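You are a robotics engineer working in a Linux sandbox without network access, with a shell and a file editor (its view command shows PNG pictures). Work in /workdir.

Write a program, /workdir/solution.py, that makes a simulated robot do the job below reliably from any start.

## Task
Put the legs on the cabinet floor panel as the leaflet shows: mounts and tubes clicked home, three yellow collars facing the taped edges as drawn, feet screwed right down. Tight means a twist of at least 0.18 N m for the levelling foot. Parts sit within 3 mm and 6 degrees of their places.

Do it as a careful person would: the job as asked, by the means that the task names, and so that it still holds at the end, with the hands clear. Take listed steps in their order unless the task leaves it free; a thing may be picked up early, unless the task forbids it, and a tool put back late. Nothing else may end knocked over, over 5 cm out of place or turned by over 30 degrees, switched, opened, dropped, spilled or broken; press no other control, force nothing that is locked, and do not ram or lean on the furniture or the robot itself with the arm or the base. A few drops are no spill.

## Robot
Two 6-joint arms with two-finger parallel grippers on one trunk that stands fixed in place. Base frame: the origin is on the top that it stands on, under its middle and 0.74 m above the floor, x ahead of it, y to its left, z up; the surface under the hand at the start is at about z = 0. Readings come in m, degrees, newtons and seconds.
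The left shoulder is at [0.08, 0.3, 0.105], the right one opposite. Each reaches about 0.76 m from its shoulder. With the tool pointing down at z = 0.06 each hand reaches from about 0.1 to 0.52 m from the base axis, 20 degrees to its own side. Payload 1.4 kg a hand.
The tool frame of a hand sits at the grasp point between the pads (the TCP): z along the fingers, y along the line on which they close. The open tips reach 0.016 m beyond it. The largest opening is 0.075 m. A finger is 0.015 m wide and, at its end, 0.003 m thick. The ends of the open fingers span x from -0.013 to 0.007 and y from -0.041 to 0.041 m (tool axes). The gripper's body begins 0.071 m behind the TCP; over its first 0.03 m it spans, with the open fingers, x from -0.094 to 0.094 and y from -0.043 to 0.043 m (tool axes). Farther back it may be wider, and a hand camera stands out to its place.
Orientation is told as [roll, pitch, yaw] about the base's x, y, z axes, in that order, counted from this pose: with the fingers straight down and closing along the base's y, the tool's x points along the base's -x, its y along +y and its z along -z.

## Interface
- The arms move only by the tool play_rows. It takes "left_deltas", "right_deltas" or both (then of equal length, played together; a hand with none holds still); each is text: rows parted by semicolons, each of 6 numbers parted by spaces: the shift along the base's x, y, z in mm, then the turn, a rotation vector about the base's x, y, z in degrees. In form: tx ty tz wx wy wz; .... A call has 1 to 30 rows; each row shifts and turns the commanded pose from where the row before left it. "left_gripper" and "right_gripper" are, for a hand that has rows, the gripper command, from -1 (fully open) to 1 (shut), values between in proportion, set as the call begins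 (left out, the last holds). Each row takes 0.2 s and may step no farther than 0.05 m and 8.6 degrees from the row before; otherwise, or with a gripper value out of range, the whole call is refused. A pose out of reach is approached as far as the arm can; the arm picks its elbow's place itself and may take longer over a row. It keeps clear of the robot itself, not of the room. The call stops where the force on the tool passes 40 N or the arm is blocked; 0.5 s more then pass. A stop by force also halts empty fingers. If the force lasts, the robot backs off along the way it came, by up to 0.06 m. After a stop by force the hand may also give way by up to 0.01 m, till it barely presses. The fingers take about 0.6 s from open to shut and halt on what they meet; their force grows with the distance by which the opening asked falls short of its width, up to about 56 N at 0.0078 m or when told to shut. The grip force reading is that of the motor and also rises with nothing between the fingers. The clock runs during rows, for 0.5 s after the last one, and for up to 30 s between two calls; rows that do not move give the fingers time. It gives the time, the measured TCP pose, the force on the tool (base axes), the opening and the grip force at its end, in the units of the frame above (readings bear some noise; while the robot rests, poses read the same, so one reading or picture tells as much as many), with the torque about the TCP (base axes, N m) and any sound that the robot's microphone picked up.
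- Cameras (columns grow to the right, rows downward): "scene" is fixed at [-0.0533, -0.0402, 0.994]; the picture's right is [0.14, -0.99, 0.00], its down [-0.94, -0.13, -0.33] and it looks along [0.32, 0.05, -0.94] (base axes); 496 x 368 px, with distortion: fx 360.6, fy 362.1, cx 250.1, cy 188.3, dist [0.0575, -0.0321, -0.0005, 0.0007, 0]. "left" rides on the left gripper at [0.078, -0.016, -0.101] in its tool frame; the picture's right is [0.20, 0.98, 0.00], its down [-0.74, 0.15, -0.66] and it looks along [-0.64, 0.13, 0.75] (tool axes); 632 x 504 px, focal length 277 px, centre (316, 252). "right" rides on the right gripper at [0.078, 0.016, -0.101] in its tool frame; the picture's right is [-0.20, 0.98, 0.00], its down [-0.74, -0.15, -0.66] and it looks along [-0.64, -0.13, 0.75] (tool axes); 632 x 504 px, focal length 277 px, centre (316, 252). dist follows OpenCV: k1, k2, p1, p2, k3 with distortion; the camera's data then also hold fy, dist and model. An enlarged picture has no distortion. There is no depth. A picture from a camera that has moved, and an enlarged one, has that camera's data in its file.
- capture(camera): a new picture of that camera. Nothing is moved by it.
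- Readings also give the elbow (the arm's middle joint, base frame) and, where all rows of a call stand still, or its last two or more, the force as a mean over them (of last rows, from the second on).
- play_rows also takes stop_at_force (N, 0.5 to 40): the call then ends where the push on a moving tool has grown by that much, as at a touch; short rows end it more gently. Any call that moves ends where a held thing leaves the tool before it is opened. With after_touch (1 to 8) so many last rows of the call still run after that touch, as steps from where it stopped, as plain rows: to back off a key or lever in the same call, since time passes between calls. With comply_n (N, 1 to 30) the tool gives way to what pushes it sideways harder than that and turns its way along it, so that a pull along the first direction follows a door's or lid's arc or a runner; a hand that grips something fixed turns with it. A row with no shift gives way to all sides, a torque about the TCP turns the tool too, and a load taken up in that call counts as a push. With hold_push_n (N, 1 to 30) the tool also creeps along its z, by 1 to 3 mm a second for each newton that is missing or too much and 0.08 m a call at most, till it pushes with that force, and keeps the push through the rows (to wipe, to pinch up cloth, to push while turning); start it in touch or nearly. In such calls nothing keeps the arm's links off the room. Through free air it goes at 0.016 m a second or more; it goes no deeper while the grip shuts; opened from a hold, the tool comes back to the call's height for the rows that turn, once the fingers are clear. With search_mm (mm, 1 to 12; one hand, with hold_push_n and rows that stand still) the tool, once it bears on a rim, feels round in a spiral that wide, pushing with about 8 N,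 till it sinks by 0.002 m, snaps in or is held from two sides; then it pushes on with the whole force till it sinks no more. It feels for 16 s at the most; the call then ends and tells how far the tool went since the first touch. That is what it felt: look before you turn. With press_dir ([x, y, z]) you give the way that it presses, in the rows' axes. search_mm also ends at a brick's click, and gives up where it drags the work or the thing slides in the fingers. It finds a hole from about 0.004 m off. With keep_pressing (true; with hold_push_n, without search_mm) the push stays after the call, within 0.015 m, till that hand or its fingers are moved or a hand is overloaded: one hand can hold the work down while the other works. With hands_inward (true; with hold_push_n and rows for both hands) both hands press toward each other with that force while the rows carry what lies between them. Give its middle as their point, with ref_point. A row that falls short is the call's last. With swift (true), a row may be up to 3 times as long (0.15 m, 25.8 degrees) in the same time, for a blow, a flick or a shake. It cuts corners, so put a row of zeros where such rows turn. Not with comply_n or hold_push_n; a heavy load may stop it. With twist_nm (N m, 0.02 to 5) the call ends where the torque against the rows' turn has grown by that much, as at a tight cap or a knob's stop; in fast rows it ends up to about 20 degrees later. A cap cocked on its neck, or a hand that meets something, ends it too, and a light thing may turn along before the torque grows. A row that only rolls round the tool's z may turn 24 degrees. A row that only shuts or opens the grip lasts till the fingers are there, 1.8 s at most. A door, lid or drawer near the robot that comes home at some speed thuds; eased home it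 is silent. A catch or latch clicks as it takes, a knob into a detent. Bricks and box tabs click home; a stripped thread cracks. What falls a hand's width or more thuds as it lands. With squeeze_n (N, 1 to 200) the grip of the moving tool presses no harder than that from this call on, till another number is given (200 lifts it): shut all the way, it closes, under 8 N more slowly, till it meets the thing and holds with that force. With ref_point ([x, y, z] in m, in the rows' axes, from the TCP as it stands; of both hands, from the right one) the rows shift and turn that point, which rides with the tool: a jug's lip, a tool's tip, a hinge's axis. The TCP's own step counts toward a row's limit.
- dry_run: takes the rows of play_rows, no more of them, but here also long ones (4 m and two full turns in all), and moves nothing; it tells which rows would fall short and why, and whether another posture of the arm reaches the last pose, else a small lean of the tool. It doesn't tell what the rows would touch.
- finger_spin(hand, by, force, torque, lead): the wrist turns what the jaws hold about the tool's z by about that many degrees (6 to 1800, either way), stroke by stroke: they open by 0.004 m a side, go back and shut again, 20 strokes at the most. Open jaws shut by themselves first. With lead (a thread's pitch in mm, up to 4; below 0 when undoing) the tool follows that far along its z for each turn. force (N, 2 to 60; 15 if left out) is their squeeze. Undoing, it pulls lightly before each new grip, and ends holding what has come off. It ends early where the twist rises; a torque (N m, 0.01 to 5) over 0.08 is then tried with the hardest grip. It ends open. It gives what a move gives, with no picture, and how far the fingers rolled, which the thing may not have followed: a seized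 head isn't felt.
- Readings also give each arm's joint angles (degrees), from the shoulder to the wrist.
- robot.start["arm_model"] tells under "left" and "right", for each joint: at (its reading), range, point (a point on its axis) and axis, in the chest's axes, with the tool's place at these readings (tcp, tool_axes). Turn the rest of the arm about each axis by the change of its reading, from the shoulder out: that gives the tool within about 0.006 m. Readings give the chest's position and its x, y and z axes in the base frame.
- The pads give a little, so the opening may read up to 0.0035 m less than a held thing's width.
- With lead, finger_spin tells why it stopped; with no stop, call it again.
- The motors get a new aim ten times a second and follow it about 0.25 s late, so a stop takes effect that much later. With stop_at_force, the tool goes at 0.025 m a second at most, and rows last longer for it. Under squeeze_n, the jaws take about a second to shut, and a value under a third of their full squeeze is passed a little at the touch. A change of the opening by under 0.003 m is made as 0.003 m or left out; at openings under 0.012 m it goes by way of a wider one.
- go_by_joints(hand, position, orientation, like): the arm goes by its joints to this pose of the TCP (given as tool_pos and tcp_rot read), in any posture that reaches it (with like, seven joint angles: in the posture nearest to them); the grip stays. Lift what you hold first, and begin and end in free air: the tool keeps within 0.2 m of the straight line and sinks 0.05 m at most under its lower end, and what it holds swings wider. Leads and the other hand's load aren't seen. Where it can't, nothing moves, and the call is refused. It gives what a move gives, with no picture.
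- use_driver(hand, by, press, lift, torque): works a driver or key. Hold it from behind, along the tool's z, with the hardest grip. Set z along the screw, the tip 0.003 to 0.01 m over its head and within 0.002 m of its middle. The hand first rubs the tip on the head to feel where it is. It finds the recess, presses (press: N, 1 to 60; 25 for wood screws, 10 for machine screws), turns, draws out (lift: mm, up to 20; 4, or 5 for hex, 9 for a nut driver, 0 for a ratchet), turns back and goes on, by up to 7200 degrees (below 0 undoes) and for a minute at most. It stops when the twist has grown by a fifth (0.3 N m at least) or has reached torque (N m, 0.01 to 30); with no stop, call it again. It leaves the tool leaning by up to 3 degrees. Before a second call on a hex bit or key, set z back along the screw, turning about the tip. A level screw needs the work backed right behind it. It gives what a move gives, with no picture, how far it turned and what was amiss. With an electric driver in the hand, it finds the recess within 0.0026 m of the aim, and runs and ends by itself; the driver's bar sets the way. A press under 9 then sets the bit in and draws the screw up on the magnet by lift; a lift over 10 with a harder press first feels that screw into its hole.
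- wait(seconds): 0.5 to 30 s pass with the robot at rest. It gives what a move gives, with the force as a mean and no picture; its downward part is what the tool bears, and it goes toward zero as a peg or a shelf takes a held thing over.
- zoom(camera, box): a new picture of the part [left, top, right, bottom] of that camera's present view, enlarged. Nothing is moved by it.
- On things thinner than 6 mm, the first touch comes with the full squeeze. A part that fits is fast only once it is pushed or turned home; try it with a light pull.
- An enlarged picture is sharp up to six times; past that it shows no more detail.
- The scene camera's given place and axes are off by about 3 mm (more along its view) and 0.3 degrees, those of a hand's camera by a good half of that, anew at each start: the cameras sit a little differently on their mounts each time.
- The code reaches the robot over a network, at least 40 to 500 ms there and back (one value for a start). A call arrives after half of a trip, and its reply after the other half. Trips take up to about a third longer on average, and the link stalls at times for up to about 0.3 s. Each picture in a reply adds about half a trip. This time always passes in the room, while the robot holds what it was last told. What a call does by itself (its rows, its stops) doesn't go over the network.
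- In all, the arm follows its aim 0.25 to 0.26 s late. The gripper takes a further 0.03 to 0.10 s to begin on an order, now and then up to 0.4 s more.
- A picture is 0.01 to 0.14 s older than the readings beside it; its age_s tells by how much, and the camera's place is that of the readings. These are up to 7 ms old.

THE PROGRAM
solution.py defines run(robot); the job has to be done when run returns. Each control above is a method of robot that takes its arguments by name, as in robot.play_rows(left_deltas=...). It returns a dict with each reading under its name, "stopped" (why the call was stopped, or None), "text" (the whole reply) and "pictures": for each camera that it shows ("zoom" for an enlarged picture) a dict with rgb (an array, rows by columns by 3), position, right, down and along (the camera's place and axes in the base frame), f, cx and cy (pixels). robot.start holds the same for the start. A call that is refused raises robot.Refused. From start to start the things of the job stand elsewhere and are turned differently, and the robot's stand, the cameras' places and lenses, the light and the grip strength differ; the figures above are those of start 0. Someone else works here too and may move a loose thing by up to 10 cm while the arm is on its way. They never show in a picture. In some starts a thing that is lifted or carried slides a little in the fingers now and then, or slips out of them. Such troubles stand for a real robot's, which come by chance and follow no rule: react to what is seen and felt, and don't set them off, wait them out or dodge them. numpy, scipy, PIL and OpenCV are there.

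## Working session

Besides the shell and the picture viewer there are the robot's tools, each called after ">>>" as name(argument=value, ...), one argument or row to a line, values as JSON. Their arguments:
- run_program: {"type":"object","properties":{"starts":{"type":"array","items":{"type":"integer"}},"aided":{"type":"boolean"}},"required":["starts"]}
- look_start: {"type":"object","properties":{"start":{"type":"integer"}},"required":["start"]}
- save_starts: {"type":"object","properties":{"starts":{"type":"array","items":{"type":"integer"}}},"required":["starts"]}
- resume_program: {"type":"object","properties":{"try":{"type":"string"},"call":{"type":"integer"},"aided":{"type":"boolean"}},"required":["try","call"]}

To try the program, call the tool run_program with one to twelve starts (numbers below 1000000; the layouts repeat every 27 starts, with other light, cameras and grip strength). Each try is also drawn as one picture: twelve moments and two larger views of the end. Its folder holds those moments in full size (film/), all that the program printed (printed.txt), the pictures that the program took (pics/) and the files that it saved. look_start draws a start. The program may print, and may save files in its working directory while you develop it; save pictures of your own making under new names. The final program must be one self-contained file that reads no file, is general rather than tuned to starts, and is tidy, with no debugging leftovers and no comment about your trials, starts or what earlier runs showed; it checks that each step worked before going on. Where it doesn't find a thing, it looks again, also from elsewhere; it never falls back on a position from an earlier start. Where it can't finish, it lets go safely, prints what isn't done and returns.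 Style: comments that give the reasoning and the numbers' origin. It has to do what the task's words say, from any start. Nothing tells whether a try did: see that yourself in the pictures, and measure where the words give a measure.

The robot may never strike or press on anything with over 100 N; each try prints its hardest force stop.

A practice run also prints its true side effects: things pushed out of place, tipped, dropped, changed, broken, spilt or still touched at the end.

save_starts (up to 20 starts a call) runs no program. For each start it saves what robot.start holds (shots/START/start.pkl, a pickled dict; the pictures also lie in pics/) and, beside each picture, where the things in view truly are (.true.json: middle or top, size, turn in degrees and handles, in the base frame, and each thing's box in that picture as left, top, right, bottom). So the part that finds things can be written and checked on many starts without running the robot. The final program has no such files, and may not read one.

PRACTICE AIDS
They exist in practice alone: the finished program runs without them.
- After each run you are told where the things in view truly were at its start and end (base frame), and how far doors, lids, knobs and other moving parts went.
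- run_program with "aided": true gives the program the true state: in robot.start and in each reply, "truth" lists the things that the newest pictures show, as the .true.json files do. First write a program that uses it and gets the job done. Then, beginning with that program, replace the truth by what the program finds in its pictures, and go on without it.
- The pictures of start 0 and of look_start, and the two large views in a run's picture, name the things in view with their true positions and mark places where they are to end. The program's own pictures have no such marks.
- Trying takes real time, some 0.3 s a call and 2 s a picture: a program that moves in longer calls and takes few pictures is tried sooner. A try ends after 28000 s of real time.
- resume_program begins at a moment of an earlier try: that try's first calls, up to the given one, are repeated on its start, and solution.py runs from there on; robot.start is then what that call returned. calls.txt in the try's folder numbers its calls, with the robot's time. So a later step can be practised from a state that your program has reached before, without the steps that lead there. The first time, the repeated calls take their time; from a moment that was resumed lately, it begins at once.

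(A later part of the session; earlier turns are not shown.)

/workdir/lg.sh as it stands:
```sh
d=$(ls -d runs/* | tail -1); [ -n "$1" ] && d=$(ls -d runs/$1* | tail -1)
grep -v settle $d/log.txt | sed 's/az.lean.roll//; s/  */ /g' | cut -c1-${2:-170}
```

```bash
cd /workdir; for s in 1 2 3; do tail -1 runs/028_start$s/log.txt; done; sh lg.sh 028_start1 | head -150
```

```text
end 460 cpu 48 real 859
end 1455 cpu 144 real 2602
end 531 cpu 89 real 713
@ 0 cpu 0 real 0
cal left [0.56 0.25 0.51 0.41 0.43 0.55 0.71] [-0.18 -0.88 0.75]
cal right [0.25 0.56 0.21 0.48 1.09 1.04 0.61] [ 0.63 -1.41 -2.76]
 panel again [347.03 153.76 18. ] 2.5 1.0
survey 15 15 [('c', 480, 391, 2), ('c', 413, 427, 0), ('c', 413, 344, 1), ('m', 152, 447, -1), ('m', 250, 462, -1), ('m', 272, 352, 0), ('t', 389, -31, 0), ('m', 157, 310
MOVE mount 1 left 0.0 [272.05 352.37 -0.4 ] lean 0 t 90.1
 loose 0.97 0.22 [-0.82 -0.35 -0.41] -1.0
 grip 0.0436 [0.2 0.4 0.2] [-0.91 0.06 -0.03]
 held 0.99 0.16 [-0.62 -0.55 -1.85] [ 0. -0.3 0.02] y -0.55
 panel 1.0 0.39 [-1.2 1.19 0.04] 0.02
 aim (0, 0) [-0.12 -0.48 11.62]
 sunk 19 [ 1.51 -0.59 0.24] [ 2. -0.9 4.9]
 press 8 [-0.1 1.1 10.4] 41.5 0
 press 16 [ 1.4 0.6 18.9] 40.2 0
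 ! 83 heard : snap
 press 22 [-2.4 0.8 21.1] 38.1 1
 home -1.3 [5.5 0.6 7.8] 1
@ 85 cpu 17 real 131
MOVE mount 2 left 0.7 [152.42 447.4 -0.67] lean 15 t 153.8
 loose 1.0 0.22 [-1.57 0.42 1.28] 1.0
 grip 0.0432 [-0.6 0.3 1. ] [ 0.01 -0.13 0.37]
 held 0.83 0.15 [-1.11 1.42 0.83] [-0.72 2.29 0.33] y 0.94
 panel 1.0 0.5 [ 3.12 -1.75 -0.2 ] 0.11
 aim (0, 0) [ 0.23 -0.33 11.57]
 sunk 24 [-0.8 -0.35 -0.07] [ 0.4 -0.8 7.6]
 press 8 [-3. -0.2 11.5] 42.2 1
 press 16 [-0.4 0.3 19.7] 41.4 1
 press 22 [-0.5 -2.1 23. ] 37.7 1
 ! 112 heard : snap
 press 26 [-0.6 -2.9 28. ] 34.5 2
 home -2.5 [-1.8 0.7 7. ] 2
@ 114 cpu 22 real 183
MOVE mount 0 left 1.6 [249.96 462.46 -0.55] lean 25 t 203.8
 loose 0.88 0.22 [-2.14 0.07 0.54] 0.1
 grip 0.0432 [ 0.1 1.1 -0.9] [ 0.28 -0.08 0.77]
 held 0.95 0.16 [-2.08 -0.88 -0.45] [ 0.07 -0.74 -0.18] y -0.8
 panel 0.96 0.31 [-2.76 1.26 0.28] -0.02
 aim (0, 0) [ 0.4 -0.7 12.96]
 sunk 19 [ 1.02 -0.51 0.11] [0.5 0.2 5.3]
 press 8 [ 1. -1.5 12.4] 40.5 2
 press 16 [ 0.3 -0.6 18.2] 37.9 2
 press 22 [-2. 0.6 21.9] 34.9 2
 ! 146 heard : snap
 press 27 [-0.9 0.1 24.5] 28.8 3
 home -2.8 [-3.5 2.1 8.3] 3
@ 148 cpu 25 real 239
MOVE mount 3 left 3.0 [157.41 309.81 -0.78] lean 20 t 261.1
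 loose 0.99 0.23 [-1.49 -0.41 -0.07] -0.1
 grip 0.0438 [-0.9 -0.3 0.9] [0.79 0.3 0.83]
 held 1.0 0.16 [-2.3 0.41 -2.87] [-0.14 -0.41 -0.12] y 0.3
 panel 0.96 0.62 [ 0.41 -0.18 1.46] -0.21
 aim (0, 0) [ 0.83 0.06 11.62]
 sunk 19 [-0.64 0.35 -0.56] [ 1.4 -0.1 5.2]
 press 8 [ 1.9 0. 12.6] 46.8 3
 ! 170 heard : snap
 press 16 [ 2.5 0.4 19. ] 45.1 4
 home -0.5 [ 3.9 -0.3 7.4] 4
@ 172 cpu 27 real 276
MOVE tube 2 right 0.4 [ 390.17 -160.36 -0.61] lean 15 t 120.3
 loose 0.98 0.24 [ 0.9 0.47 -0.12] -0.6
 grip 0.0352 [0.6 1.1 1. ] [ 0.55 -0.24 1.1 ]
 held 0.91 0.14 [-0.04 -1.27 -1.55] [ 0.02 -0.42 -0.66] y -0.97
 panel 0.96 1.28 [ 2.65 -0.66 0.22] 0.04
 aim (0, 0) [-0.16 -0.66 25.07]
 sunk 29 [-0.39 0.27 0.86] [0.3 1.6 3. ]
 press 8 [-0.8 -0.1 9. ] 111.8 4
 ! 200 heard : snap
 press 16 [-0.5 2.5 17.5] 109.7 5
 home -0.4 [-1.8 2. 3.6] 5
@ 202 cpu 31 real 326
MOVE tube 1 left 0.7 [389.18 -30.73 -0.09] lean 20 t 306.8
 loose 0.98 0.19 [ 2.3 0.45 -1.14] -2.6
 grip 0.035 [-0.7 0.3 0.6] [-0.16 -0.23 1.11]
 held 0.91 0.13 [ 1.19 -0.86 -1.94] [ 0.46 -0.14 -0.15] y -0.09
 panel 0.98 0.78 [-2.15 1.56 -0.39] -0.03
 aim (0, 0) [ 0.66 0.54 24.88]
 sunk 29 [0.4 0.95 0.94] [ 2.2 -0.5 4.3]
 press 8 [ 0.5 -0.4 10.7] 110.5 5
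 press 16 [ 0. 0.2 17.1] 108.7 5
 press 23 [-2. -1.1 21.2] 106.2 5
 press 28 [-0.5 -0.9 24.6] 101.7 5
 ! 233 heard : snap
 press 32 [ 0.3 0.4 28.5] 100.3 6
 home -1.8 [ 3.4 -1.6 10.9] 6
@ 235 cpu 34 real 379
MOVE tube 3 left 1.0 [450.55 -25.22 -0.49] lean 25 t 400.8
 loose 0.93 0.24 [ 3.92 -0.1 -2.15] -1.0
 grip 0.0336 [-0.2 0.8 0.4] [ 0.39 -1.87 0.34]
 held 0.91 0.13 [ 0.25 -0.68 -1.83] [0.52 0.59 0.24] y -0.09
 panel 0.88 1.43 [-0.13 -0.86 0.82] 0.18
 aim (0, 0) [ 0.52 0.35 24.81]
 sunk 34 [ 0.79 0.24 -0.68] [-0.8 -0.2 7.5]
 press 8 [-1.2 -0.3 13.1] 110.9 6
 ! 265 left hand out of reach, approached as far as the arm can : row 3 (row 3: the arm would meet the robot's body; short by 0.006 m and 1.0 degrees)
 press 16 [-0.8 1.9 15.9] 108.6 6
 ! 266 left hand out of reach, approached as far as the arm can : row 1 (row 1: the arm would meet the robot's body; short by 0.008 m and 2.0 degrees)
 press 23 [-1.6 1. 16.5] 108.8 6
 ! 267 left hand out of reach, approached as far as the arm can : row 1 (row 1: the arm would meet the robot's body; short by 0.012 m and 3.0 degrees)
 press 30 [-0.8 0.1 16.7] 108.8 6
 ! 268 left hand out of reach, approached as far as the arm can : row 1 (row 1: the arm would meet the robot's body; short by 0.011 m and 3.0 degrees)
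 press 37 [-0.3 0.6 16.4] 108.8 6
 ! 269 left hand out of reach, approached as far as the arm can : row 1 (row 1: the arm would meet the robot's body; short by 0.011 m and 3.0 degrees)
 press 43 [-0.6 0.5 16.5] 108.7 6
 ! 270 left hand out of reach, approached as far as the arm can : row 1 (row 1: the arm would meet the robot's body; short by 0.011 m and 3.0 degrees)
 press 50 [ 0.1 1.5 16.5] 108.7 6
 ! 271 left hand out of reach, approached as far as the arm can : row 1 (row 1: the arm would meet the robot's body; short by 0.011 m and 3.0 degrees)
 press 57 [-1.2 0.5 17. ] 108.7 6
 ! 272 heard : snap
 home -6.5 [-10.3 3. 28.4] 7
 ! 273 left hand out of reach, approached as far as the arm can : row 1 (row 1: the arm can't take that pose from this posture; short by 0.0 m and 3.0 degrees)
@ 273 cpu 36 real 443
MOVE tube 0 right 2.9 [595.59 -67.26 -2.54] lean 42 t 354.9
 loose 0.91 0.23 [-3.25 0.66 2.15] 0.9
 grip 0.0348 [1. 0.4 0.5] [ 0.11 0.14 -1.15]
 held 0.99 0.18 [-0.06 0.31 -0.44] [-0.87 0.11 -0.67] y -0.0
 panel 0.99 0.59 [-0.18 0.18 -0.11] 0.07
 aim (0, 0) [ 0.08 0.57 24.67]
 sunk 29 [0.65 0.75 1.38] [1. 1.2 3.7]
 press 8 [-0.4 -1.7 8.1] 113.1 7
 press 16 [ 0.2 1.4 16. ] 109.8 7
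 ! 302 stopped : stopped in row 4 (right hand): the arm was blocked; the commanded pose is now the measured one
 ! 302 heard : snap
TROUBLE stopped in row 4 (right hand): the arm was blocked; the commanded pose is now the measured one
@ 302 cpu 37 real 489
 ! 306 heard : pop
 panel again [338.22 144.96 18. ] -0.1 0.83
 held 0.42 0.2 [-0.35 0.85 -1.57] [-0.48 0.19 -0.29] y 0.59
TROUBLE the right hand is held up 11 mm short
@ 316 cpu 38 real 522
 panel again [338.18 145.05 18. ] -0.1 0.83
 held 0.45 0.21 [ 0.25 0.52 -1.09] [-0.5 0.39 -0.43] y 0.99
TROUBLE the right hand is held up 11 mm short
@ 331 cpu 39 real 560
 panel again [338.19 145.08 18. ] -0.2 0.83
 held 0.57 0.21 [-0.88 -2.17 3.1 ] [ 0.48 -1.38 -0.03] y -0.57
TROUBLE the right hand is held up 10 mm short
@ 347 cpu 40 real 596
 panel again [338.18 145.07 18. ] -0.2 0.83
 held 0.45 0.18 [ 5.37 0.87 -6.5 ] [-1.36 6.06 -1.74] y 0.7
TROUBLE the right hand is held up 11 mm short
@ 361 cpu 41 real 631
 panel again [338.2 145.09 18. ] -0.2 0.83
 held 0.49 0.21 [ 1.37 0.13 -0.33] [-1.02 1.2 -0.54] y 0.38
TROUBLE the right hand is held up 11 mm short
@ 375 cpu 42 real 663
 panel again [338.2 145.11 18. ] -0.1 0.83
 held 0.48 0.21 [ 1.06 0.44 -0.79] [-1.05 0.84 -0.6 ] y 0.44
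TROUBLE the right hand is held up 11 mm short
@ 389 cpu 43 real 698
 panel again [338.22 145.14 18. ] -0.2 0.83
```

View /workdir/runs/028_start1/film.png

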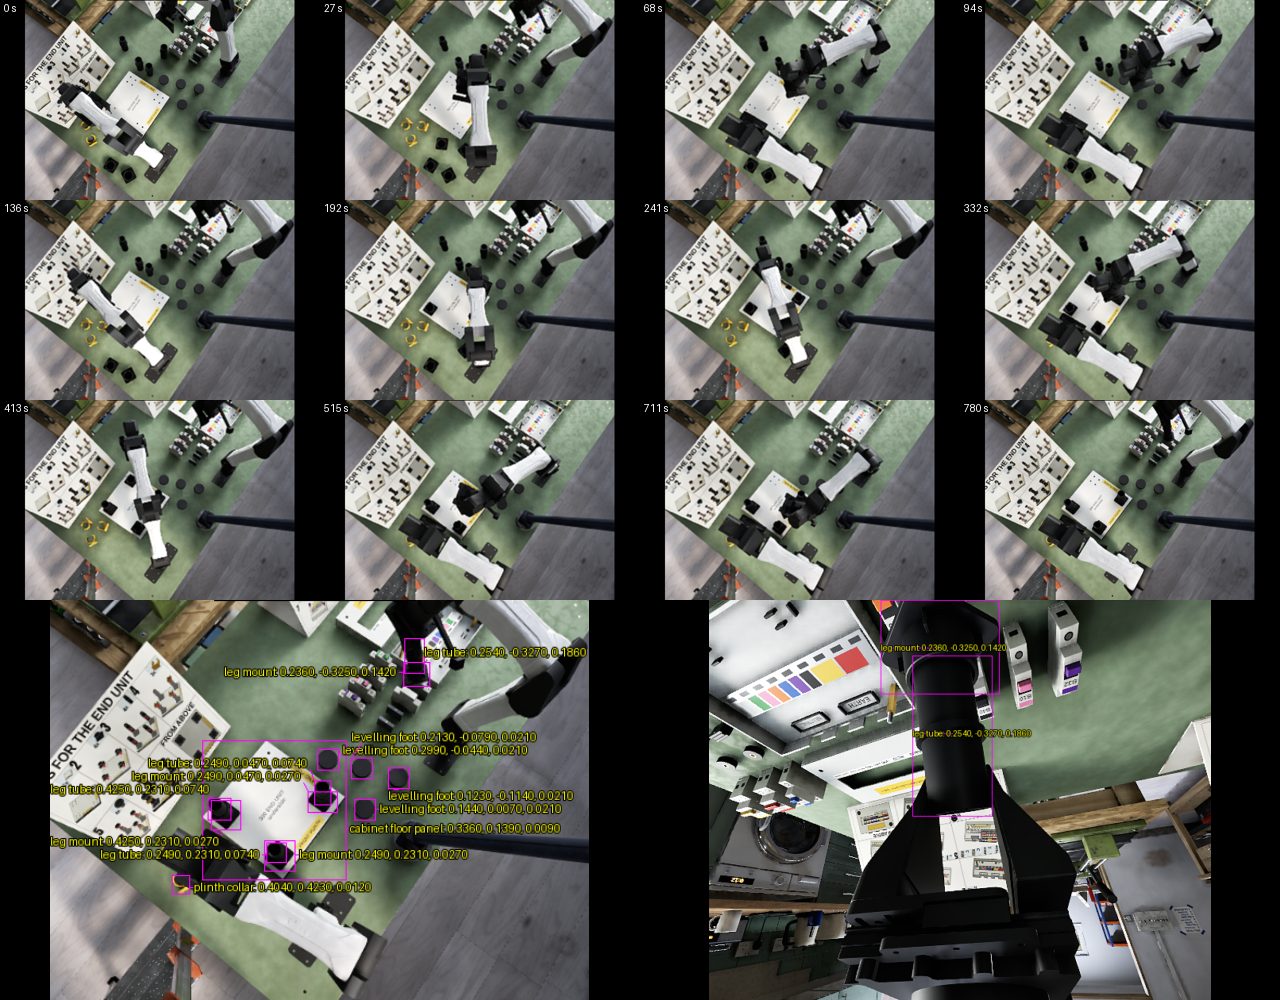

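```bash
cd /workdir; sh lg.sh 028_start2 200 | grep -v "tighten\|aimed\|^ hold\|^ panel 0\|fitted foot\|^ stroke 1[12]" | head -270
```

```text
@ 0 cpu 0 real 0
cal left [0.22 0.24 0.56 0.27 0.45 0.88 0.43] [-0.63 1.37 1.49]
cal right [0.65 0.47 0.21 0.67 0.28 0.38 0.51 0.22] [ 0.33 0.58 -1.55]
 panel again [314.66 126.81 18. ] 4.0 1.0
survey 15 15 [('c', 469, 325, 1), ('c', 456, 423, 0), ('c', 389, 316, 1), ('m', 170, 433, 0), ('t', 376, -56, 0), ('f', 87, -105, -1), ('m', 295, 339, 0), ('t', 468, -60, 1), ('t', 380, -120, -1), ('m
MOVE mount 1 left 0.1 [294.7 339.22 -0.29] lean 0 t 80.7
 loose 0.97 0.23 [ 0.57 -0.72 0.51] -0.1
 grip 0.042 [-1.2 0.4 -0.1] [-0.41 0.44 0.25]
 held 1.0 0.16 [-0.31 0.58 -0.72] [-0.13 -0.15 0.01] y 0.5
 panel 1.0 0.36 [-0.28 -0.05 0.44] -0.09
 aim (0, 0) [-0.03 -0.71 12.71]
 sunk 19 [ 0.97 -0.33 1.41] [ 1.6 -0.5 4.3]
 press 8 [ 1.9 -0.2 11.8] 43.9 0
 press 16 [ 1.9 -0.1 19.2] 42.8 0
 ! 88 heard : snap
 press 22 [ 0.3 1. 24.4] 41.3 1
 home 0.3 [0.9 0. 6.5] 1
@ 90 cpu 17 real 125
MOVE mount 2 left 0.3 [184.35 338.08 0.26] lean 10 t 139.3
 loose 0.98 0.24 [-0.65 -1. 0.41] 0.0
 grip 0.0434 [-0.5 -0.4 0.5] [ 0.28 -0.94 0.61]
 held 0.96 0.16 [-0.32 2.06 -1.45] [-0.21 0.01 -0.48] y 1.88
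 panel 1.0 0.35 [2.42 0.59 0.08] 0.33
 aim (0, 0) [ 0.41 -0.57 12.49]
 sunk 19 [-0.85 -0.24 1.71] [ 0.5 -2.5 6.1]
 press 8 [ 0.1 -0.7 11.9] 43.4 1
 press 16 [-1.7 -0.8 19.9] 42.4 1
 ! 117 heard : snap
 press 22 [-1.5 -1.6 23.8] 40.7 2
 home -0.0 [-1.1 -2.1 4.8] 2
@ 119 cpu 22 real 170
MOVE mount 3 left 0.7 [307.17 427.75 0.41] lean 8 t 182.4
 loose 1.0 0.22 [0.61 0.17 0.71] -0.2
 grip 0.0437 [ 0.2 -0.3 -0.2] [ 0.58 -0.14 0.67]
 held 0.93 0.16 [-0.59 -0.98 -0.25] [ 0.16 -0.29 0.29] y -0.91
 aim (0, 0) [-0.29 -0.18 11.28]
 sunk 9 [ 1.94 -1.15 9.25] [ 0.5 -0.4 5.7]
 aim (1.5, 0) [ 1.16 -0.2 12.45]
 sunk 9 [ 1.83 -0.49 8.88] [-0.5 -0.9 9.6]
 aim (-1.5, 0) [-1.01 0.43 12.02]
 sunk 19 [-0.35 -0.12 1.27] [0.6 0.2 7.2]
 press 8 [-0.9 -0.6 14.8] 43.9 2
 ! 157 heard : snap
 press 15 [-1.1 -1. 20.1] 41.9 3
 home 0.1 [ 1.9 -0.7 6.7] 3
@ 159 cpu 26 real 224
MOVE mount 0 left 1.3 [169.72 433.23 -0.15] lean 25 t 235.2
 loose 1.0 0.23 [-0.09 -0.36 0.77] 0.2
 grip 0.0432 [-0.4 0. 1.2] [ 0.33 -1.48 0.69]
 held 0.94 0.15 [ 0.63 1.57 -1.39] [-0.12 1.23 0.75] y 1.31
 panel 1.0 0.26 [-0.58 -0.11 -0.39] 0.26
 aim (0, 0) [-0.56 -0.26 12.09]
 sunk 14 [ 2. -2.47 9.57] [ 0.8 -0.6 5.1]
 aim (1.5, 0) [ 0.52 -0.61 12. ]
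 sunk 14 [ 2.17 -1.82 9.48] [ 1.3 -0.4 6.5]
 aim (-1.5, 0) [ 1.33 0.84 13.66]
 sunk 24 [0.98 0.76 1.34] [-0.1 0. 5. ]
 press 8 [-1.9 1.3 11. ] 41.8 3
 press 16 [-0.5 -1. 19.5] 40.2 3
 ! 204 heard : snap
 press 22 [-2.8 0.7 23.2] 36.4 4
 home -1.0 [-4. 1.6 6.6] 4
@ 206 cpu 28 real 286
MOVE tube 2 right 0.6 [ 379.73 -120.09 -1.1 ] lean 8 t 106.4
 loose 1.0 0.18 [-1.03 1.05 0.56] 0.2
 grip 0.035 [-0.1 -0.7 0.3] [ 0.21 -0.02 1.14]
 held 1.0 0.11 [ 1.29 1.45 20.67] [ 0.1 -1.33 0.93] y 1.42
 aim (0, 0) [ 0.27 -0.1 25.14]
 sunk 24 [0.14 0.59 1.61] [1. 2.6 3.3]
 press 8 [-0.7 -0.6 8.1] 133.9 4
 press 16 [-2.1 -0.2 15.5] 132.4 4
 ! 239 heard : snap
 press 23 [-1.1 -1.4 20.7] 130.6 5
 home -0.6 [0.4 6.2 8.8] 5
@ 241 cpu 32 real 340
MOVE tube 1 left 0.7 [375.62 -56.1 0.02] lean 20 t 304.3
 loose 0.98 0.25 [ 0.46 -0.86 0.35] -0.4
 grip 0.0346 [ 0.4 -1.1 0.1] [ 0.56 0.42 -0.72]
 held 0.91 0.14 [-1.34 0.91 -0.32] [-0.78 -0.02 -0.5 ] y 0.0
 aim (0, 0) [ 0.56 -0.36 24.83]
 sunk 29 [ 0.8 -0.07 1.8 ] [-0.9 -0.7 2.7]
 press 8 [-2. 1.2 8.4] 114.5 5
 press 16 [ 0.7 0.5 15.6] 113.4 5
 ! 273 heard : snap
 press 23 [-0.2 -0.5 21.5] 109.9 6
 home -0.1 [-1.3 -0.6 5.8] 6
@ 275 cpu 36 real 389
MOVE tube 0 right 1.0 [468.5 -59.63 0.52] lean 25 t 353.5
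 loose 0.99 0.2 [ 1.3 -0.26 -0.98] -1.0
 grip 0.035 [2.8 2.8 0.9] [-1.05 -0.19 0.57]
 held 0.95 0.16 [-0.17 0.14 -0.96] [0.54 0.11 0.1 ] y 0.86
 panel 1.0 0.72 [-0.29 -1.05 -0.3 ] 0.01
 aim (0, 0) [ 1.28 1.12 26.81]
 sunk 29 [0.35 1.03 1.26] [1.6 0.8 4.3]
 press 8 [0.7 0.3 9.5] 110.7 6
 press 16 [-0.3 -0.2 15.3] 108.0 6
 ! 307 heard : snap
 press 23 [ 0. 0.5 21.2] 103.5 7
 home -2.4 [-4.6 -5.4 3.8] 7
@ 309 cpu 38 real 440
MOVE tube 3 right 2.0 [548.91 -61.16 -1.44] lean 35 t 434.0
 loose 1.0 0.25 [-1.26 2.33 0.78] -2.0
 grip 0.0348 [-1.2 -0.4 0. ] [1.33 0.12 0.59]
 held 0.99 0.18 [-2.35 1.01 -1.62] [-0.45 -0.13 -0.35] y 0.74
 aim (0, 0) [ 0.23 -0.34 25.45]
 sunk 34 [-0.29 0.42 1.37] [0.1 0.8 4. ]
 press 8 [-0.3 2.3 8.8] 111.2 7
 press 16 [ 0.3 0.9 16.5] 107.6 7
 ! 351 heard : snap
 press 23 [-0.1 2.6 21.6] 102.8 8
 home -2.9 [ 0. -0.9 5.9] 8
@ 353 cpu 39 real 499
MOVE collar 3 left 1.7 [456.34 423.23 -0.3 ] lean 25 t 397.4
 loose 0.94 0.29 [-1.19 -1.06 2.91] -1.2
 grip 0.0427 [0.7 0.3 1.7] [-0.34 -0.01 0.85]
 held 0.85 0.16 [ 0.54 -1.98 1.72] [ 2.28 -0.51 3.43] y -1.77
 aim (0, 0) [-0.26 0.48 45.25]
 sunk 54 [ 1.02 1.53 -0.18] [-1.6 -1.7 7.7]
 home -0.4 [-1.6 -1.7 7.7] 8
@ 388 cpu 42 real 549
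MOVE collar 2 left 1.8 [389.3 315.73 1.3 ] lean 8 t 536.5
 loose 0.92 0.29 [-1.09 0.1 1.59] 0.5
 grip 0.0415 [0.6 0.2 0. ] [ 0.28 -0.73 0.75]
 held 0.7 0.22 [-2.23 -0.02 3.86] [-0.2 -1.53 0.12] y -0.1
 aim (0, 0) [ 0.38 -0.28 44.91]
 sunk 54 [ 1.25 0.63 -0.52] [ 0.4 -2.2 5.3]
 home -0.5 [ 0.4 -2.2 5.3] 8
@ 424 cpu 44 real 605
MOVE collar 0 left 3.1 [469.24 325.45 1.09] lean 35 t 583.0
 loose 0.94 0.28 [ 1.64 -1.04 -0.91] -0.7
 grip 0.0425 [-0.7 -0.5 1.2] [-1.24 -1.73 1.92]
 ! 442 stopped : stopped in row 5 (left hand): the held thing left the tool; the commanded pose is now the measured one
TROUBLE stopped in row 5 (left hand): the held thing left the tool; the commanded pose is now the measured one
@ 442 cpu 46 real 625
 panel again [314.12 126.82 18. ] 4.2 0.8
survey 5 5 [('c', 469, 331, 0), ('f', 287, -70, 0), ('f', 187, -66, 0), ('f', 246, -171, 0), ('f', 87, -105, 1)]
MOVE collar 0 left 8.6 [468.86 331.08 -0.19] lean 42 t 630.7
 loose 0.0 0.26 [0. 0. 0.] 0.0
TROUBLE a collar isn't where it was
@ 471 cpu 57 real 677
 panel again [314.38 126.91 18. ] 4.2 0.79
survey 5 5 [('c', 476, 431, 0), ('f', 287, -70, 0), ('f', 188, -66, 0), ('f', 246, -171, 1), ('f', 88, -105, 0)]
MOVE collar None left 8.3 [476.35 431.04 -0.44] lean 50 t 688.3
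 loose 0.99 0.23 [-0.15 -2.8 2.37] -2.7
 grip 0.0518 [ 0.4 -1. 0.5] [0.92 0.52 1.79]
TROUBLE the fingers missed a collar
@ 509 cpu 70 real 742
 panel again [314.37 126.88 18. ] 4.2 0.79
survey 5 5 [('c', 471, 429, 0), ('f', 287, -70, 0), ('f', 188, -66, -1), ('f', 88, -105, 0), ('f', 246, -171, 0)]
MOVE collar None left 6.6 [471.02 428.54 0.18] lean 35 t 755.7
 loose 0.94 0.26 [1.05 1.22 2.18] 0.9
 grip 0.0418 [-0.1 -0.7 2. ] [ 0.57 -0.04 0.44]
 held 0.94 0.16 [-2.29 0.74 3.72] [-0.74 -1.02 -0.02] y 0.53
@ 556 cpu 83 real 819
MOVE collar 0 right 1.4 [318.38 124.12 18. ] lean 25 t 779.7
 loose 0.84 0.29 [-0.43 0.02 -2.58] 0.6
 grip 0.043 [-1.1 0. 1.3] [-0.62 -0.16 0.27]
 held 0.8 0.19 [-0.41 -0.29 -1.79] [ 0.28 -0.11 1.09] y -0.36
 aim (0, 0) [-0.5 0.9 47.7]
 sunk 49 [-0.01 -0.91 -1.01] [1.4 0.9 2.8]
 home -0.4 [1.4 0.9 2.8] 8
@ 593 cpu 84 real 868
 fitted collar 0 0.55 0.3 [ 0.07 -0.98 -0.15] 89.4
 collar 0 -0.6 -0.1
@ 597 cpu 84 real 876
 fitted collar 2 0.55 0.3 [-0.29 0.37 0.24] 1.1
 collar 2 1.1 0.2
@ 599 cpu 85 real 880
 fitted collar 3 0.58 0.31 [ 0.25 -0.16 -2.28] 0.6
 collar 3 0.6 -2.3
@ 601 cpu 85 real 883
MOVE foot 2 right 0.4 [286.75 -70.03 -0.19] lean 15 t 865.4
 loose 0.95 0.18 [ 1.1 0.24 -0.37] -2.2
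 grip 0.053 [0.6 0.7 0.4] [-0.15 1.08 0.63]
 held 0.77 0.08 [-1.67 -0.13 -1.35] [ 0.06 -0.3 0.32] y -0.15
 aim (0, 0) [-0.37 0.94 29.09]
 sunk 12 [-0.17 0.1 15.54] [2. 3.6 1.4]
 home 16.1 [2. 3.6 1.4] 8
@ 625 cpu 92 real 918
 stance left 15 300 60 3.4
 ! 708 stopped : stopped in row 18 (left hand): the torque grew by the amount asked; the commanded pose is now the measured one
@ 725 cpu 96 real 1162
 fitted collar 2 0.8 0.17 [-0.36 0.35 -0.35] 1.7
 collar 2 1.7 -0.4
@ 729 cpu 96 real 1165
MOVE foot 3 left 0.4 [ 87.6 -105.36 -0.13] lean 15 t 1110.2
 loose 0.79 0.18 [ 2.14 -0.61 0.87] 1.7
 grip 0.0528 [-0.1 -0.2 0.4] [-1.38 0.39 -0.16]
 held 0.81 0.07 [-2.04 0.44 1. ] [ 0.08 -0.52 0.43] y 0.43
 aim (0, 0) [-0.01 0.24 28.52]
 sunk 14 [-0.54 0.97 14.99] [ 0. -0.8 0.4]
 home 14.7 [ 0. -0.8 0.4] 8
@ 756 cpu 102 real 1202
 stance left 20 330 50 3.8
 stroke 99 True [-1. -3.2 9.4] [0.16 0.07 0.07] [-1.32 -2.31 -2.69] 8
 stroke 100 True [-2.9 -0.9 9. ] [ 0.13 -0.19 0.11] [-0.56 -2.56 -3.08] 8
 stroke 100 True [-2.1 -1.6 10.1] [ 0.08 -0.37 0.05] [-0.54 -3.39 -4.41] 8
 stroke 100 True [-3.8 -2.8 8.2] [ 0.22 -0.46 0.04] [-0.15 -3.99 -2.87] 8
 stroke 100 True [-1.7 -2.1 9.3] [ 0.18 -0.48 0.07] [-0.7 -2.04 -3.45] 8
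 stroke 99 True [-1.6 0.7 12.9] [-0.01 -0.01 0.03] [-0.68 -2.67 -1.89] 8
 stroke 100 True [-3.6 -4. 9.1] [ 0.33 -0.49 0.03] [-0.5 -2.51 -3.72] 8
 stroke 100 True [-4.2 -3.9 9.3] [ 0.19 -0.54 0.08] [ 0.32 -4.4 -2.43] 8
 stroke 100 True [-1.7 -2.8 12.2] [ 0.18 -0.11 0.08] [-0.98 -2.15 -4.33] 8
 stroke 100 True [-3.2 -3.4 9.8] [ 0.27 -0.46 0.06] [-0.3 -3.71 -1.82] 8
 ! 841 stopped : stopped in row 11 (left hand): the torque grew by the amount asked; the commanded pose is now the measured one
 stroke 65 False [-0.6 1.1 0.1] [ 0.04 -0.01 -0.16] [ 0.12 -2.82 -0.67] 8
@ 858 cpu 105 real 1472
 fitted collar 3 0.76 0.22 [ 0.07 -0.74 -0.25] -1.0
 collar 3 -1.0 -0.2
@ 862 cpu 106 real 1475
MOVE foot 1 left 0.4 [187.52 -66.4 -0.58] lean 15 t 1345.7
 loose 0.87 0.17 [ 1.13 -0.26 0.67] -2.2
 grip 0.0523 [-0.1 0.3 0.4] [1.04 0.03 0.13]
 held 0.79 0.09 [-2.12 -0.05 -0.44] [ 0.22 -0.09 0.46] y 0.01
 aim (0, 0) [ 0.64 2.33 30.35]
 sunk 16 [-0.01 0.61 15.51] [0.8 0. 1.1]
 home 15.7 [0.8 0. 1.1] 8
@ 886 cpu 109 real 1516
 stance left 20 340 60 3.6
 panel 1.0 0.66 [-0.31 -0.22 -0.34] -0.23
 ! 899 heard : pop
 ! 900 heard : snap
 panel 1.0 0.65 [ 0.24 0.32 -0.54] -0.05
 panel 1.0 0.61 [ 0.32 0.01 -0.57] -0.01
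 panel 1.0 0.61 [-0.07 -0.09 -0.69] 0.0
 panel 1.0 0.63 [ 0.63 -0.66 -0.59] -0.18
 panel 1.0 0.59 [ 0.5 -0.44 -0.84] -0.03
 panel 1.0 0.65 [ 0.14 0.03 -0.69] -0.01
 panel 1.0 0.62 [-0.33 0.18 -1.14] -0.05
 ! 964 stopped : stopped in row 17 (left hand): the torque grew by the amount asked; the commanded pose is now the measured one
 ! 964 heard : pop
 stroke 106 False [1.6 0.3 1. ] [ 0. 0.03 -0.05] [ 0.56 -3.1 -2.03] 7
@ 978 cpu 112 real 1741
 stance left 20 340 60 3.5
 stroke -119 True [-2.5 0.9 10.7] [-0.09 -0.3 -0.06] [-2.01 0.71 -1.19] 7
 stroke -119 True [-1. 0.8 12. ] [-0.15 -0.33 -0.04] [-1.24 2.34 -1.06] 7
 stroke -119 True [ 0.1 0.8 14.1] [-0.03 -0.05 -0.09] [-2.72 0.17 -0.9 ] 7
 stroke -119 True [-0.9 0.3 13.9] [ 0.17 0.01 -0.04] [-2.68 0.75 -0.93] 7
 stroke -119 True [-1. -0.1 14.2] [ 0.19 0.02 -0.03] [-2.65 0.53 -0.18] 7
 stroke -120 True [-4.8 1.3 11.1] [ 0. -0.05 -0.06] [-2.63 1.58 -2.24] 7
 stroke -119 True [-1.9 1.5 11.6] [-0.17 -0.31 -0.08] [-2.5 -0.43 -0.46] 7
 stroke -119 True [-2.2 -0.4 11.4] [-0.06 -0.27 -0.06] [-2.07 1.54 -1.38] 7
 stroke -119 True [-2.7 0.3 12. ] [ 0.21 0.05 -0.12] [-3.08 0.9 -0.15] 7
 stroke -119 True [-1.5 0.2 12.4] [ 0.02 0.03 -0.03] [-3.27 0.3 -2.9 ] 7
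TROUBLE a foot doesn't come off
@ 1074 cpu 116 real 1966
 panel again [316.4 125.97 18. ] 3.9 0.7
survey 1 1 [('f', 246, -171, 0)]
 stance left 20 340 60 3.6
 stroke -119 True [ 0.1 0.6 14.5] [ 0.03 0.21 -0.11] [-1. 2.37 0.29] 7
 stroke -120 True [-0.3 0. 10.5] [ 0.1 -0.09 -0.02] [ 6.9 0.05 -1.45] 7
 held 0.91 0.12 [-2.26 0.2 1.16] [ 0.1 -0.12 0.02] y 0.25
 stance left 8 340 0 15.1
 fitted tube 1 0.34 0.12 [ 0. -0.36 0.01] 29.9
 fitted tube 1 0.29 0.14 [-0.05 -0.52 2.41] 30.1
 press 8 [ 0.8 -1.1 7.2] 123.4 7
 press 16 [ 0.1 -1.2 13.5] 122.5 7
 press 24 [-1.1 -0.5 21.2] 121.2 7
 press 29 [ 1.3 -1. 24.5] 118.9 7
 press 33 [-1. -2.6 27.3] 115.3 7
 press 36 [ 0.8 -1.9 31.1] 115.0 7
 press 38 [ 2. -1.9 33. ] 114.8 7
 press 40 [ 0.5 -2.3 33.2] 114.6 7
 press 41 [-0.9 -1.5 33.3] 114.4 7
 press 43 [-0.8 -2.3 35. ] 114.2 7
 stance left 15 320 0 15.2
 fitted tube 0 0.85 0.14 [-0.1 -0.21 0.57] 1.3
 fitted tube 0 0.82 0.14 [-0.09 -0.06 0.73] 1.2
 press 8 [ 2.1 -2.6 7.7] 123.1 7
 press 16 [ 2. -1.4 15.3] 122.1 7
```

```bash
cd /workdir; sh lg.sh 028_start3 220 | head -100
```

```text
@ 0 cpu 0 real 0
cal left [0.35 0.36 0.54 0.33 0.33 0.42 0.95] [-0.33 1.23 -1.34]
cal right [0.36 0.52 0.35 0.5 0.36 0.77 0.45 0.43] [-0.7 0.71 -1.76]
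 panel again [351.74 34.91 18. ] 2.0 1.0
survey 15 15 [('c', 421, 245, 1), ('c', 493, 237, 1), ('c', 444, 347, -1), ('m', 210, 279, 0), ('m', 319, 325, 0), ('t', 384, -161, -1), ('t', 469, -147, 0), ('m', 311, 241, 0), ('t', 395, -259, -1), ('f', 306, -165, 0),
MOVE mount 1 left 0.2 [311.3 241.26 0.1 ] lean 8 t 77.1
 loose 1.0 0.22 [-0.19 0.12 -0.62] -0.1
 grip 0.0434 [ 0.2 -1. 0.9] [-0.29 0.32 0.4 ]
 held 0.95 0.17 [-0.93 2.22 0.24] [-0.17 4.02 0.86] y 2.02
 panel 1.0 0.4 [-0.3 0.91 0.06] -0.15
 aim (0, 0) [-0.39 -0.09 11.5 ]
 sunk 9 [-0.15 -0.29 8.66] [ 4.9 -2.3 5.6]
 aim (1.5, 0) [ 2.26 -0.36 12.11]
 sunk 19 [ 2.09 -0.38 1.11] [2.3 0. 5.8]
 press 8 [ 0.8 -0.9 11.8] 43.6 0
 ! 95 heard : snap
 press 16 [ 2.8 -1. 18.7] 41.7 1
 home -1.5 [-2. 0.6 3.7] 1
@ 97 cpu 18 real 132
MOVE mount 2 left 0.2 [318.87 324.73 -0.17] lean 8 t 143.3
 loose 1.0 0.23 [-1.03 0.4 -0.16] 0.1
 grip 0.0437 [ 1.6 -0.3 1.4] [-0.3 -0.73 0.84]
 held 0.86 0.16 [ 2.79 0.53 -0.27] [-0.79 3.75 0.13] y 0.04
 panel 1.0 0.44 [ 2.31 -3.02 0.77] 0.01
 aim (0, 0) [-0.05 0.01 12.08]
 sunk 14 [ 0.86 -1.83 8.15] [-0.2 -2.4 4.3]
 aim (1.5, 0) [ 0.32 -1.47 10.38]
 sunk 14 [ 0.56 -2.22 7.99] [ 0.4 -1.1 4.5]
 aim (-1.5, 0) [-0.27 0.6 12.86]
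 sunk 19 [0.38 0.34 0.42] [ 0.3 -1.3 3.2]
 press 8 [ 0.3 -0.4 9. ] 43.7 1
 press 16 [-0.4 -1. 15.7] 42.9 1
 ! 140 heard : snap
 press 23 [-2.2 0.9 23.2] 40.3 2
 home -1.6 [-0.5 -1.5 5. ] 2
@ 142 cpu 24 real 193
MOVE mount 3 left 0.4 [209.53 278.86 0.27] lean 10 t 202.2
 loose 1.0 0.24 [-0.91 0.44 -0.9 ] -0.1
 grip 0.0434 [ 1. -1.2 1.6] [ 0.1 -0.14 1.54]
 held 1.0 0.16 [ 2.21 0.31 -1.57] [-0.02 0.27 -0.19] y 0.28
 panel 0.97 0.8 [-1.43 2.02 1.13] 0.03
 aim (0, 0) [-0.13 -0.52 11.93]
 sunk 19 [ 0.89 -1.34 -0.2 ] [ 1. -1.3 8. ]
 press 8 [ 1.7 -2.7 14.5] 41.7 2
 ! 164 heard : snap
 press 16 [ 0.5 -1.4 19.3] 40.4 3
 home -0.1 [ 0.5 -1.4 6.4] 3
@ 166 cpu 28 real 229
MOVE mount 0 right 1.2 [123.2 194.29 -0.24] lean 25 t 103.0
 loose 0.97 0.19 [-0.47 -0.65 -0.31] -0.0
 ! 178 right hand out of reach, approached as far as the arm can : row 1 (row 1: the arm would meet the robot's body; short by 0.003 m and 0.0 degrees)
 ! 179 right hand out of reach, approached as far as the arm can : row 1 (row 1: the arm would meet the robot's body; short by 0.007 m and 0.0 degrees)
 ! 180 right hand out of reach, approached as far as the arm can : row 1 (row 1: the arm would meet the robot's body; short by 0.012 m and 0.0 degrees)
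 ! 181 right hand out of reach, approached as far as the arm can : row 1 (row 1: the arm would meet the robot's body; short by 0.012 m and 0.0 degrees)
 ! 182 right hand out of reach, approached as far as the arm can : row 1 (row 1: the arm would meet the robot's body; short by 0.011 m and 0.0 degrees)
TROUBLE the right hand is held up 35 mm short
@ 182 cpu 29 real 246
 panel again [351.85 35.05 18. ] 2.0 1.0
survey 12 12 [('c', 420, 241, 0), ('c', 444, 349, -1), ('c', 493, 238, 0), ('t', 383, -161, 0), ('t', 394, -258, 0), ('t', 467, -147, 0), ('f', 306, -165, 0), ('f', 207, -230, -1), ('t', 497, -230, 0), ('f', 122, -121, 1
MOVE mount 0 right 2.3 [123.16 194.58 -2.07] lean 35 t 297.2
 loose 0.88 0.22 [ 1.89 3.4 -0.38] 0.6
 ! 213 right hand out of reach, approached as far as the arm can : row 1 (row 1: the arm would meet the robot's body; short by 0.006 m and 1.0 degrees)
 ! 214 right hand out of reach, approached as far as the arm can : row 1 (row 1: the arm would meet the robot's body; short by 0.008 m and 1.0 degrees)
 ! 215 right hand out of reach, approached as far as the arm can : row 1 (row 1: the arm would meet the robot's body; short by 0.008 m and 1.0 degrees)
 ! 216 right hand out of reach, approached as far as the arm can : row 1 (row 1: the arm would meet the robot's body; short by 0.009 m and 1.0 degrees)
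TROUBLE the right hand is held up 8 mm short
@ 216 cpu 35 real 292
 panel again [351.85 35.06 18. ] 2.0 1.0
survey 12 12 [('c', 420, 242, 0), ('c', 444, 349, -1), ('c', 495, 237, -2), ('t', 383, -161, 0), ('t', 394, -258, 0), ('t', 470, -148, -1), ('f', 306, -165, 0), ('f', 206, -230, -1), ('t', 497, -230, -1), ('f', 122, -121
MOVE mount 0 right 2.9 [123.13 194.57 -1.69] lean 20 t 349.0
 loose 0.96 0.19 [-0.92 -0.68 0.92] 0.5
 ! 250 right hand out of reach, approached as far as the arm can : row 2 (row 2: the arm would meet the robot's body; short by 0.005 m and 0.0 degrees)
 ! 251 right hand out of reach, approached as far as the arm can : row 1 (row 1: the arm would meet the robot's body; short by 0.008 m and 0.0 degrees)
 ! 252 right hand out of reach, approached as far as the arm can : row 1 (row 1: the arm would meet the robot's body; short by 0.009 m and 0.0 degrees)
 ! 253 right hand out of reach, approached as far as the arm can : row 1 (row 1: the arm would meet the robot's body; short by 0.009 m and 0.0 degrees)
TROUBLE the right hand is held up 25 mm short
@ 253 cpu 40 real 337
 panel again [351.85 35.06 18. ] 2.0 1.0
survey 12 12 [('c', 418, 245, -1), ('c', 444, 349, -1), ('c', 494, 236, 0), ('t', 383, -161, 0), ('t', 394, -257, 0), ('t', 470, -147, -1), ('f', 306, -165, 0), ('f', 206, -230, -1), ('t', 497, -230, 0), ('f', 122, -121,
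MOVE mount 0 right 3.7 [123.1 194.47 -1.78] lean 25 t 404.0
 loose 0.98 0.22 [-0.04 -0.75 1.63] 0.4
 ! 285 right hand out of reach, approached as far as the arm can : row 2 (row 2: the arm would meet the robot's body; short by 0.007 m and 0.0 degrees)
 ! 286 right hand out of reach, approached as far as the arm can : row 1 (row 1: the arm would meet the robot's body; short by 0.01 m and 0.0 degrees)
 ! 287 right hand out of reach, approached as far as the arm can : row 1 (row 1: the arm would meet the robot's body; short by 0.01 m and 0.0 degrees)
 ! 288 right hand out of reach, approached as far as the arm can : row 1 (row 1: the arm would meet the robot's body; short by 0.01 m and 0.0 degrees)
TROUBLE the right hand is held up 31 mm short
@ 288 cpu 46 real 382
 panel again [351.85 35.05 18. ] 2.0 1.0
survey 12 12 [('c', 420, 245, 0), ('c', 444, 349, -1), ('c', 492, 237, 0), ('t', 383, -161, -1), ('t', 394, -258, 0), ('t', 470, -148, -1), ('f', 306, -165, 0), ('f', 206, -230, -1), ('t', 497, -231, -1), ('f', 122, -121
MOVE mount 0 right 4.0 [123.2 194.42 -0.61] lean 25 t 457.1
 ! 314 right hand out of reach, approached as far as the arm can : row 1 (row 1: the arm would meet the other arm; short by 0.004 m and 0.0 degrees)
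 ! 315 right hand out of reach, approached as far as the arm can : row 3 (row 3: the arm would meet the other arm; short by 0.015 m and 2.0 degrees)
 ! 316 right hand out of reach, approached as far as the arm can : row 1 (row 1: the arm would meet the other arm; short by 0.009 m and 1.0 degrees)
 ! 317 right hand out of reach, approached as far as the arm can : row 1 (row 1: the arm would meet the other arm; short by 0.011 m and 1.0 degrees)
 ! 318 right hand out of reach, approached as far as the arm can : row 1 (row 1: the arm would meet the other arm; short by 0.012 m and 1.0 degrees)
 ! 319 right hand out of reach, approached as far as the arm can : row 3 (row 3: the arm would meet the other arm; short by 0.011 m and 1.0 degrees)
TROUBLE the right hand is held up 13 mm short
@ 319 cpu 52 real 426
 ! 324 right hand out of reach, approached as far as the arm can : row 4 (row 4: the arm would meet the other arm; short by 0.014 m and 2.0 degrees)
 panel again [351.85 35.05 18. ] 2.0 1.0
```

```bash
cd /workdir; sh lg.sh 028_start2 200 | grep -v "tighten\|aimed\|^ hold\|^ panel 0\|fitted foot\|^ stroke 1[12]" | tail -n +271 | head -60; sh lg.sh 028_start2 200 | sed -n '/^@ 886/,/^@ 978/p' | grep -v "^ panel"
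```

```text
 press 23 [-0.8 -0.3 19.9] 120.9 7
 press 29 [ 0.8 -0.3 25.6] 118.6 7
 press 33 [ 0.2 0. 26.8] 113.9 7
 press 36 [ 2. -1.6 30.5] 113.2 7
 press 38 [ 0.6 -1.5 32.8] 113.0 7
 press 40 [-0.2 -0.7 33.7] 112.8 7
 ! 1185 stopped : stopped in row 3 (left hand): the arm was blocked; the commanded pose is now the measured one
TROUBLE stopped in row 3 (left hand): the arm was blocked; the commanded pose is now the measured one
@ 1185 cpu 123 real 2169
 panel again [316.25 126.56 18. ] 4.3 0.68
survey 2 2 [('f', 246, -171, 0), ('f', 315, 125, 18)]
 stance left 15 320 0 15.2
 fitted tube 0 0.87 0.14 [-0.07 -0.17 0.77] 3.8
 fitted tube 0 0.84 0.14 [-0.14 -0.11 0.99] 3.5
 press 8 [-0.8 1. 8.4] 125.0 7
 press 16 [ 0.9 -0.6 14.8] 123.9 7
 press 23 [ 2. -1.1 23.4] 121.1 7
 press 28 [ 1.3 -0.8 27.7] 120.1 7
 press 31 [ 0.3 -0.7 28.7] 116.1 7
 press 34 [-1.2 0.8 29. ] 115.6 7
 press 36 [ 0.2 0. 32.3] 114.9 7
 ! 1234 stopped : stopped in row 3 (left hand): the arm was blocked; the commanded pose is now the measured one
TROUBLE stopped in row 3 (left hand): the arm was blocked; the commanded pose is now the measured one
@ 1234 cpu 127 real 2248
 panel again [316.36 126.65 18. ] 4.3 0.68
survey 2 2 [('f', 246, -171, 0), ('f', 315, 125, 18)]
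 stance left 15 320 0 15.2
 fitted tube 0 0.87 0.14 [-0.1 -0.2 0.82] 1.2
 fitted tube 0 0.85 0.15 [-0.06 -0.17 0.75] 2.0
 press 8 [-2. 1.2 5.9] 122.0 7
 press 16 [-2.1 1.3 13.7] 120.7 7
 press 24 [ 0.8 -1.1 22.1] 117.9 7
 press 29 [ 0.4 -1.5 26.8] 116.7 7
 press 32 [-1.1 0.8 27.7] 112.7 7
 press 35 [-3.5 0.8 28.5] 112.2 7
 ! 1279 stopped : stopped in row 3 (left hand): the arm was blocked; the commanded pose is now the measured one
TROUBLE stopped in row 3 (left hand): the arm was blocked; the commanded pose is now the measured one
@ 1279 cpu 130 real 2319
 panel again [316.88 127.12 18. ] 4.5 0.68
survey 2 2 [('f', 246, -172, 0), ('f', 316, 126, 18)]
 stance left 15 320 0 15.2
 fitted tube 0 0.83 0.14 [-0.05 -0.2 0.68] 6.3
 fitted tube 0 0.85 0.15 [ 0. -0.09 0.65] 9.0
 press 8 [-6.1 2.8 3.3] 123.7 7
 press 16 [-2.2 0. 12.4] 122.8 7
 press 24 [ 0.9 -2.3 21.8] 120.0 7
 press 29 [-0.7 -2.2 24.4] 119.3 7
 press 33 [ 1.5 -2.7 28.4] 114.7 7
 press 36 [-0.4 -1.6 31. ] 114.2 7
 press 38 [ 0.8 -0.9 30.6] 113.9 7
 ! 1321 stopped : stopped in row 3 (left hand): the arm was blocked; the commanded pose is now the measured one
TROUBLE stopped in row 3 (left hand): the arm was blocked; the commanded pose is now the measured one
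@ 1321 cpu 134 real 2390
 panel again [317.01 127.31 18. ] 4.6 0.68
survey 2 2 [('f', 246, -171, 1), ('f', 316, 126, 18)]
 stance left 15 320 0 15.2
 fitted tube 0 0.89 0.14 [-0.06 -0.21 0.56] 10.3
 fitted tube 0 0.82 0.15 [-0.03 -0.06 0.63] 9.1
 ! 1356 heard : pop
 press 8 [-2.5 1. 5.7] 125.7 6
@ 886 cpu 109 real 1516
 stance left 20 340 60 3.6
 fitted foot 1 0.92 0.13 [-0.19 0. 9.21] 52.6
 fitted foot 1 0.95 0.12 [-0.31 -0.18 9.6 ] 53.7
 aimed 1 [-0.54 -0.41 -1.35]
 hold [-0.16 1.87 -1.19] 0.053 [-4. 1.2 0.6]
 ! 899 heard : pop
 ! 900 heard : snap
 stroke 119 True [-1.8 -0.1 14. ] [-0.02 0.06 0.06] [-0.99 -0.81 -1.57] 8
 fitted foot 1 0.97 0.11 [-0.34 -0.31 8.82] 56.2
 aimed 2 [0.86 0.26 0.44]
 hold [ 1.43 1.02 -0.08] 0.0526 [-1.8 -0.2 0.2]
 stroke 120 True [-2.9 -2.1 10.5] [ 0.15 -0.54 0.05] [-0.47 -0.33 -2.99] 8
 fitted foot 1 0.97 0.12 [-0.37 -0.38 7.91] 53.8
 aimed 4 [-0.07 0.44 0.8 ]
 hold [-0.12 1.38 1.11] 0.0526 [-0.6 1.1 0.5]
 stroke 120 True [-2.4 -1.4 11.6] [ 0.23 -0.26 0.07] [-0.43 -1.66 -3.96] 8
 fitted foot 1 0.95 0.11 [-0.43 -0.55 7.05] 48.6
 aimed 1 [-0.74 0.13 0.64]
 hold [-0.23 0.88 0.14] 0.053 [0.8 0. 0.8]
 stroke 120 True [-7. -1.2 9.5] [ 0.18 -0.89 0.08] [ 0.36 -2.28 -3.28] 8
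 fitted foot 1 0.96 0.11 [-0.5 -0.64 6.17] 47.7
 aimed 1 [-0.34 -0.09 -0.75]
 hold [0.83 1.64 0.6 ] 0.0523 [1. 0. 1.3]
 stroke 120 True [-2.5 -1.3 11.1] [ 0.09 -0.3 0.11] [-0.52 -0.3 -3.78] 8
 fitted foot 1 0.97 0.12 [-0.52 -0.66 5.2 ] 46.7
 aimed 1 [ 0.43 -0.46 -0.32]
 hold [0.73 1.36 0.07] 0.0528 [-1. 1. 0.1]
 stroke 120 True [-1.6 -1.5 10.8] [ 0.3 -0.28 0.06] [-0.65 -1.1 -2.94] 8
 fitted foot 1 0.96 0.11 [-0.53 -0.7 4.24] 45.2
 aimed 2 [1.3 0.44 0.5 ]
 hold [1.39 1.62 0.66] 0.053 [-3.4 0.9 0.4]
 stroke 120 True [-2.6 -2.3 9.5] [ 0.27 -0.6 0.05] [-0.75 -0.67 -3.81] 8
 fitted foot 1 0.97 0.12 [-0.68 -0.75 3.33] 44.2
 aimed 2 [ 0.9 -0.32 0.5 ]
 hold [1.78 1.09 1.15] 0.0521 [-3.1 2. 0.4]
 stroke 120 True [-3.1 -1.9 11.7] [ 0.22 -0.36 0.06] [-0.73 -0.44 -4.45] 8
 fitted foot 1 0.97 0.12 [-0.66 -0.75 2.32] 44.2
 aimed 3 [-0.23 -0.32 0.41]
 hold [0.34 1.09 1.15] 0.0528 [-1.6 0.1 0.3]
 ! 964 stopped : stopped in row 17 (left hand): the torque grew by the amount asked; the commanded pose is now the measured one
 ! 964 heard : pop
 stroke 106 False [1.6 0.3 1. ] [ 0. 0.03 -0.05] [ 0.56 -3.1 -2.03] 7
 tighten [ 0.05 -0.12 0.11] [-1.3 0.2 12.3] 117.4
 tighten [-0.06 -0.14 0.13] [-2.3 -0.8 12.8] 116.2
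 tighten [ 0.06 -0.25 0.19] [-1.5 -0.7 12.2] 115.1
 tighten [ 0.08 -0.4 0.32] [-4.5 -0.8 10.9] 114.3
 tighten [ 0.08 -0.24 0.36] [ 1.4 -1.5 14.5] 113.1
 tighten [ 0.09 -0.27 0.32] [-1.6 -1.7 12.6] 111.6
 tighten [ 0.1 -0.08 0.31] [-2.3 -1.6 12.7] 110.6
 tighten [ 0.08 -0.41 0.29] [-3.9 0. 12.7] 109.1
 tighten [ 0.14 -0.42 0.31] [-2.6 -2. 12.5] 107.6
 tighten [ 0.12 -0.39 0.27] [-2.8 -2.2 11.8] 106.4
 tighten [ 0.25 -0.3 0.36] [-1.5 -1.6 13.1] 105.3
 tighten [ 0.25 -0.23 0.44] [-2.4 -2.6 12.6] 104.1
@ 978 cpu 112 real 1741
```

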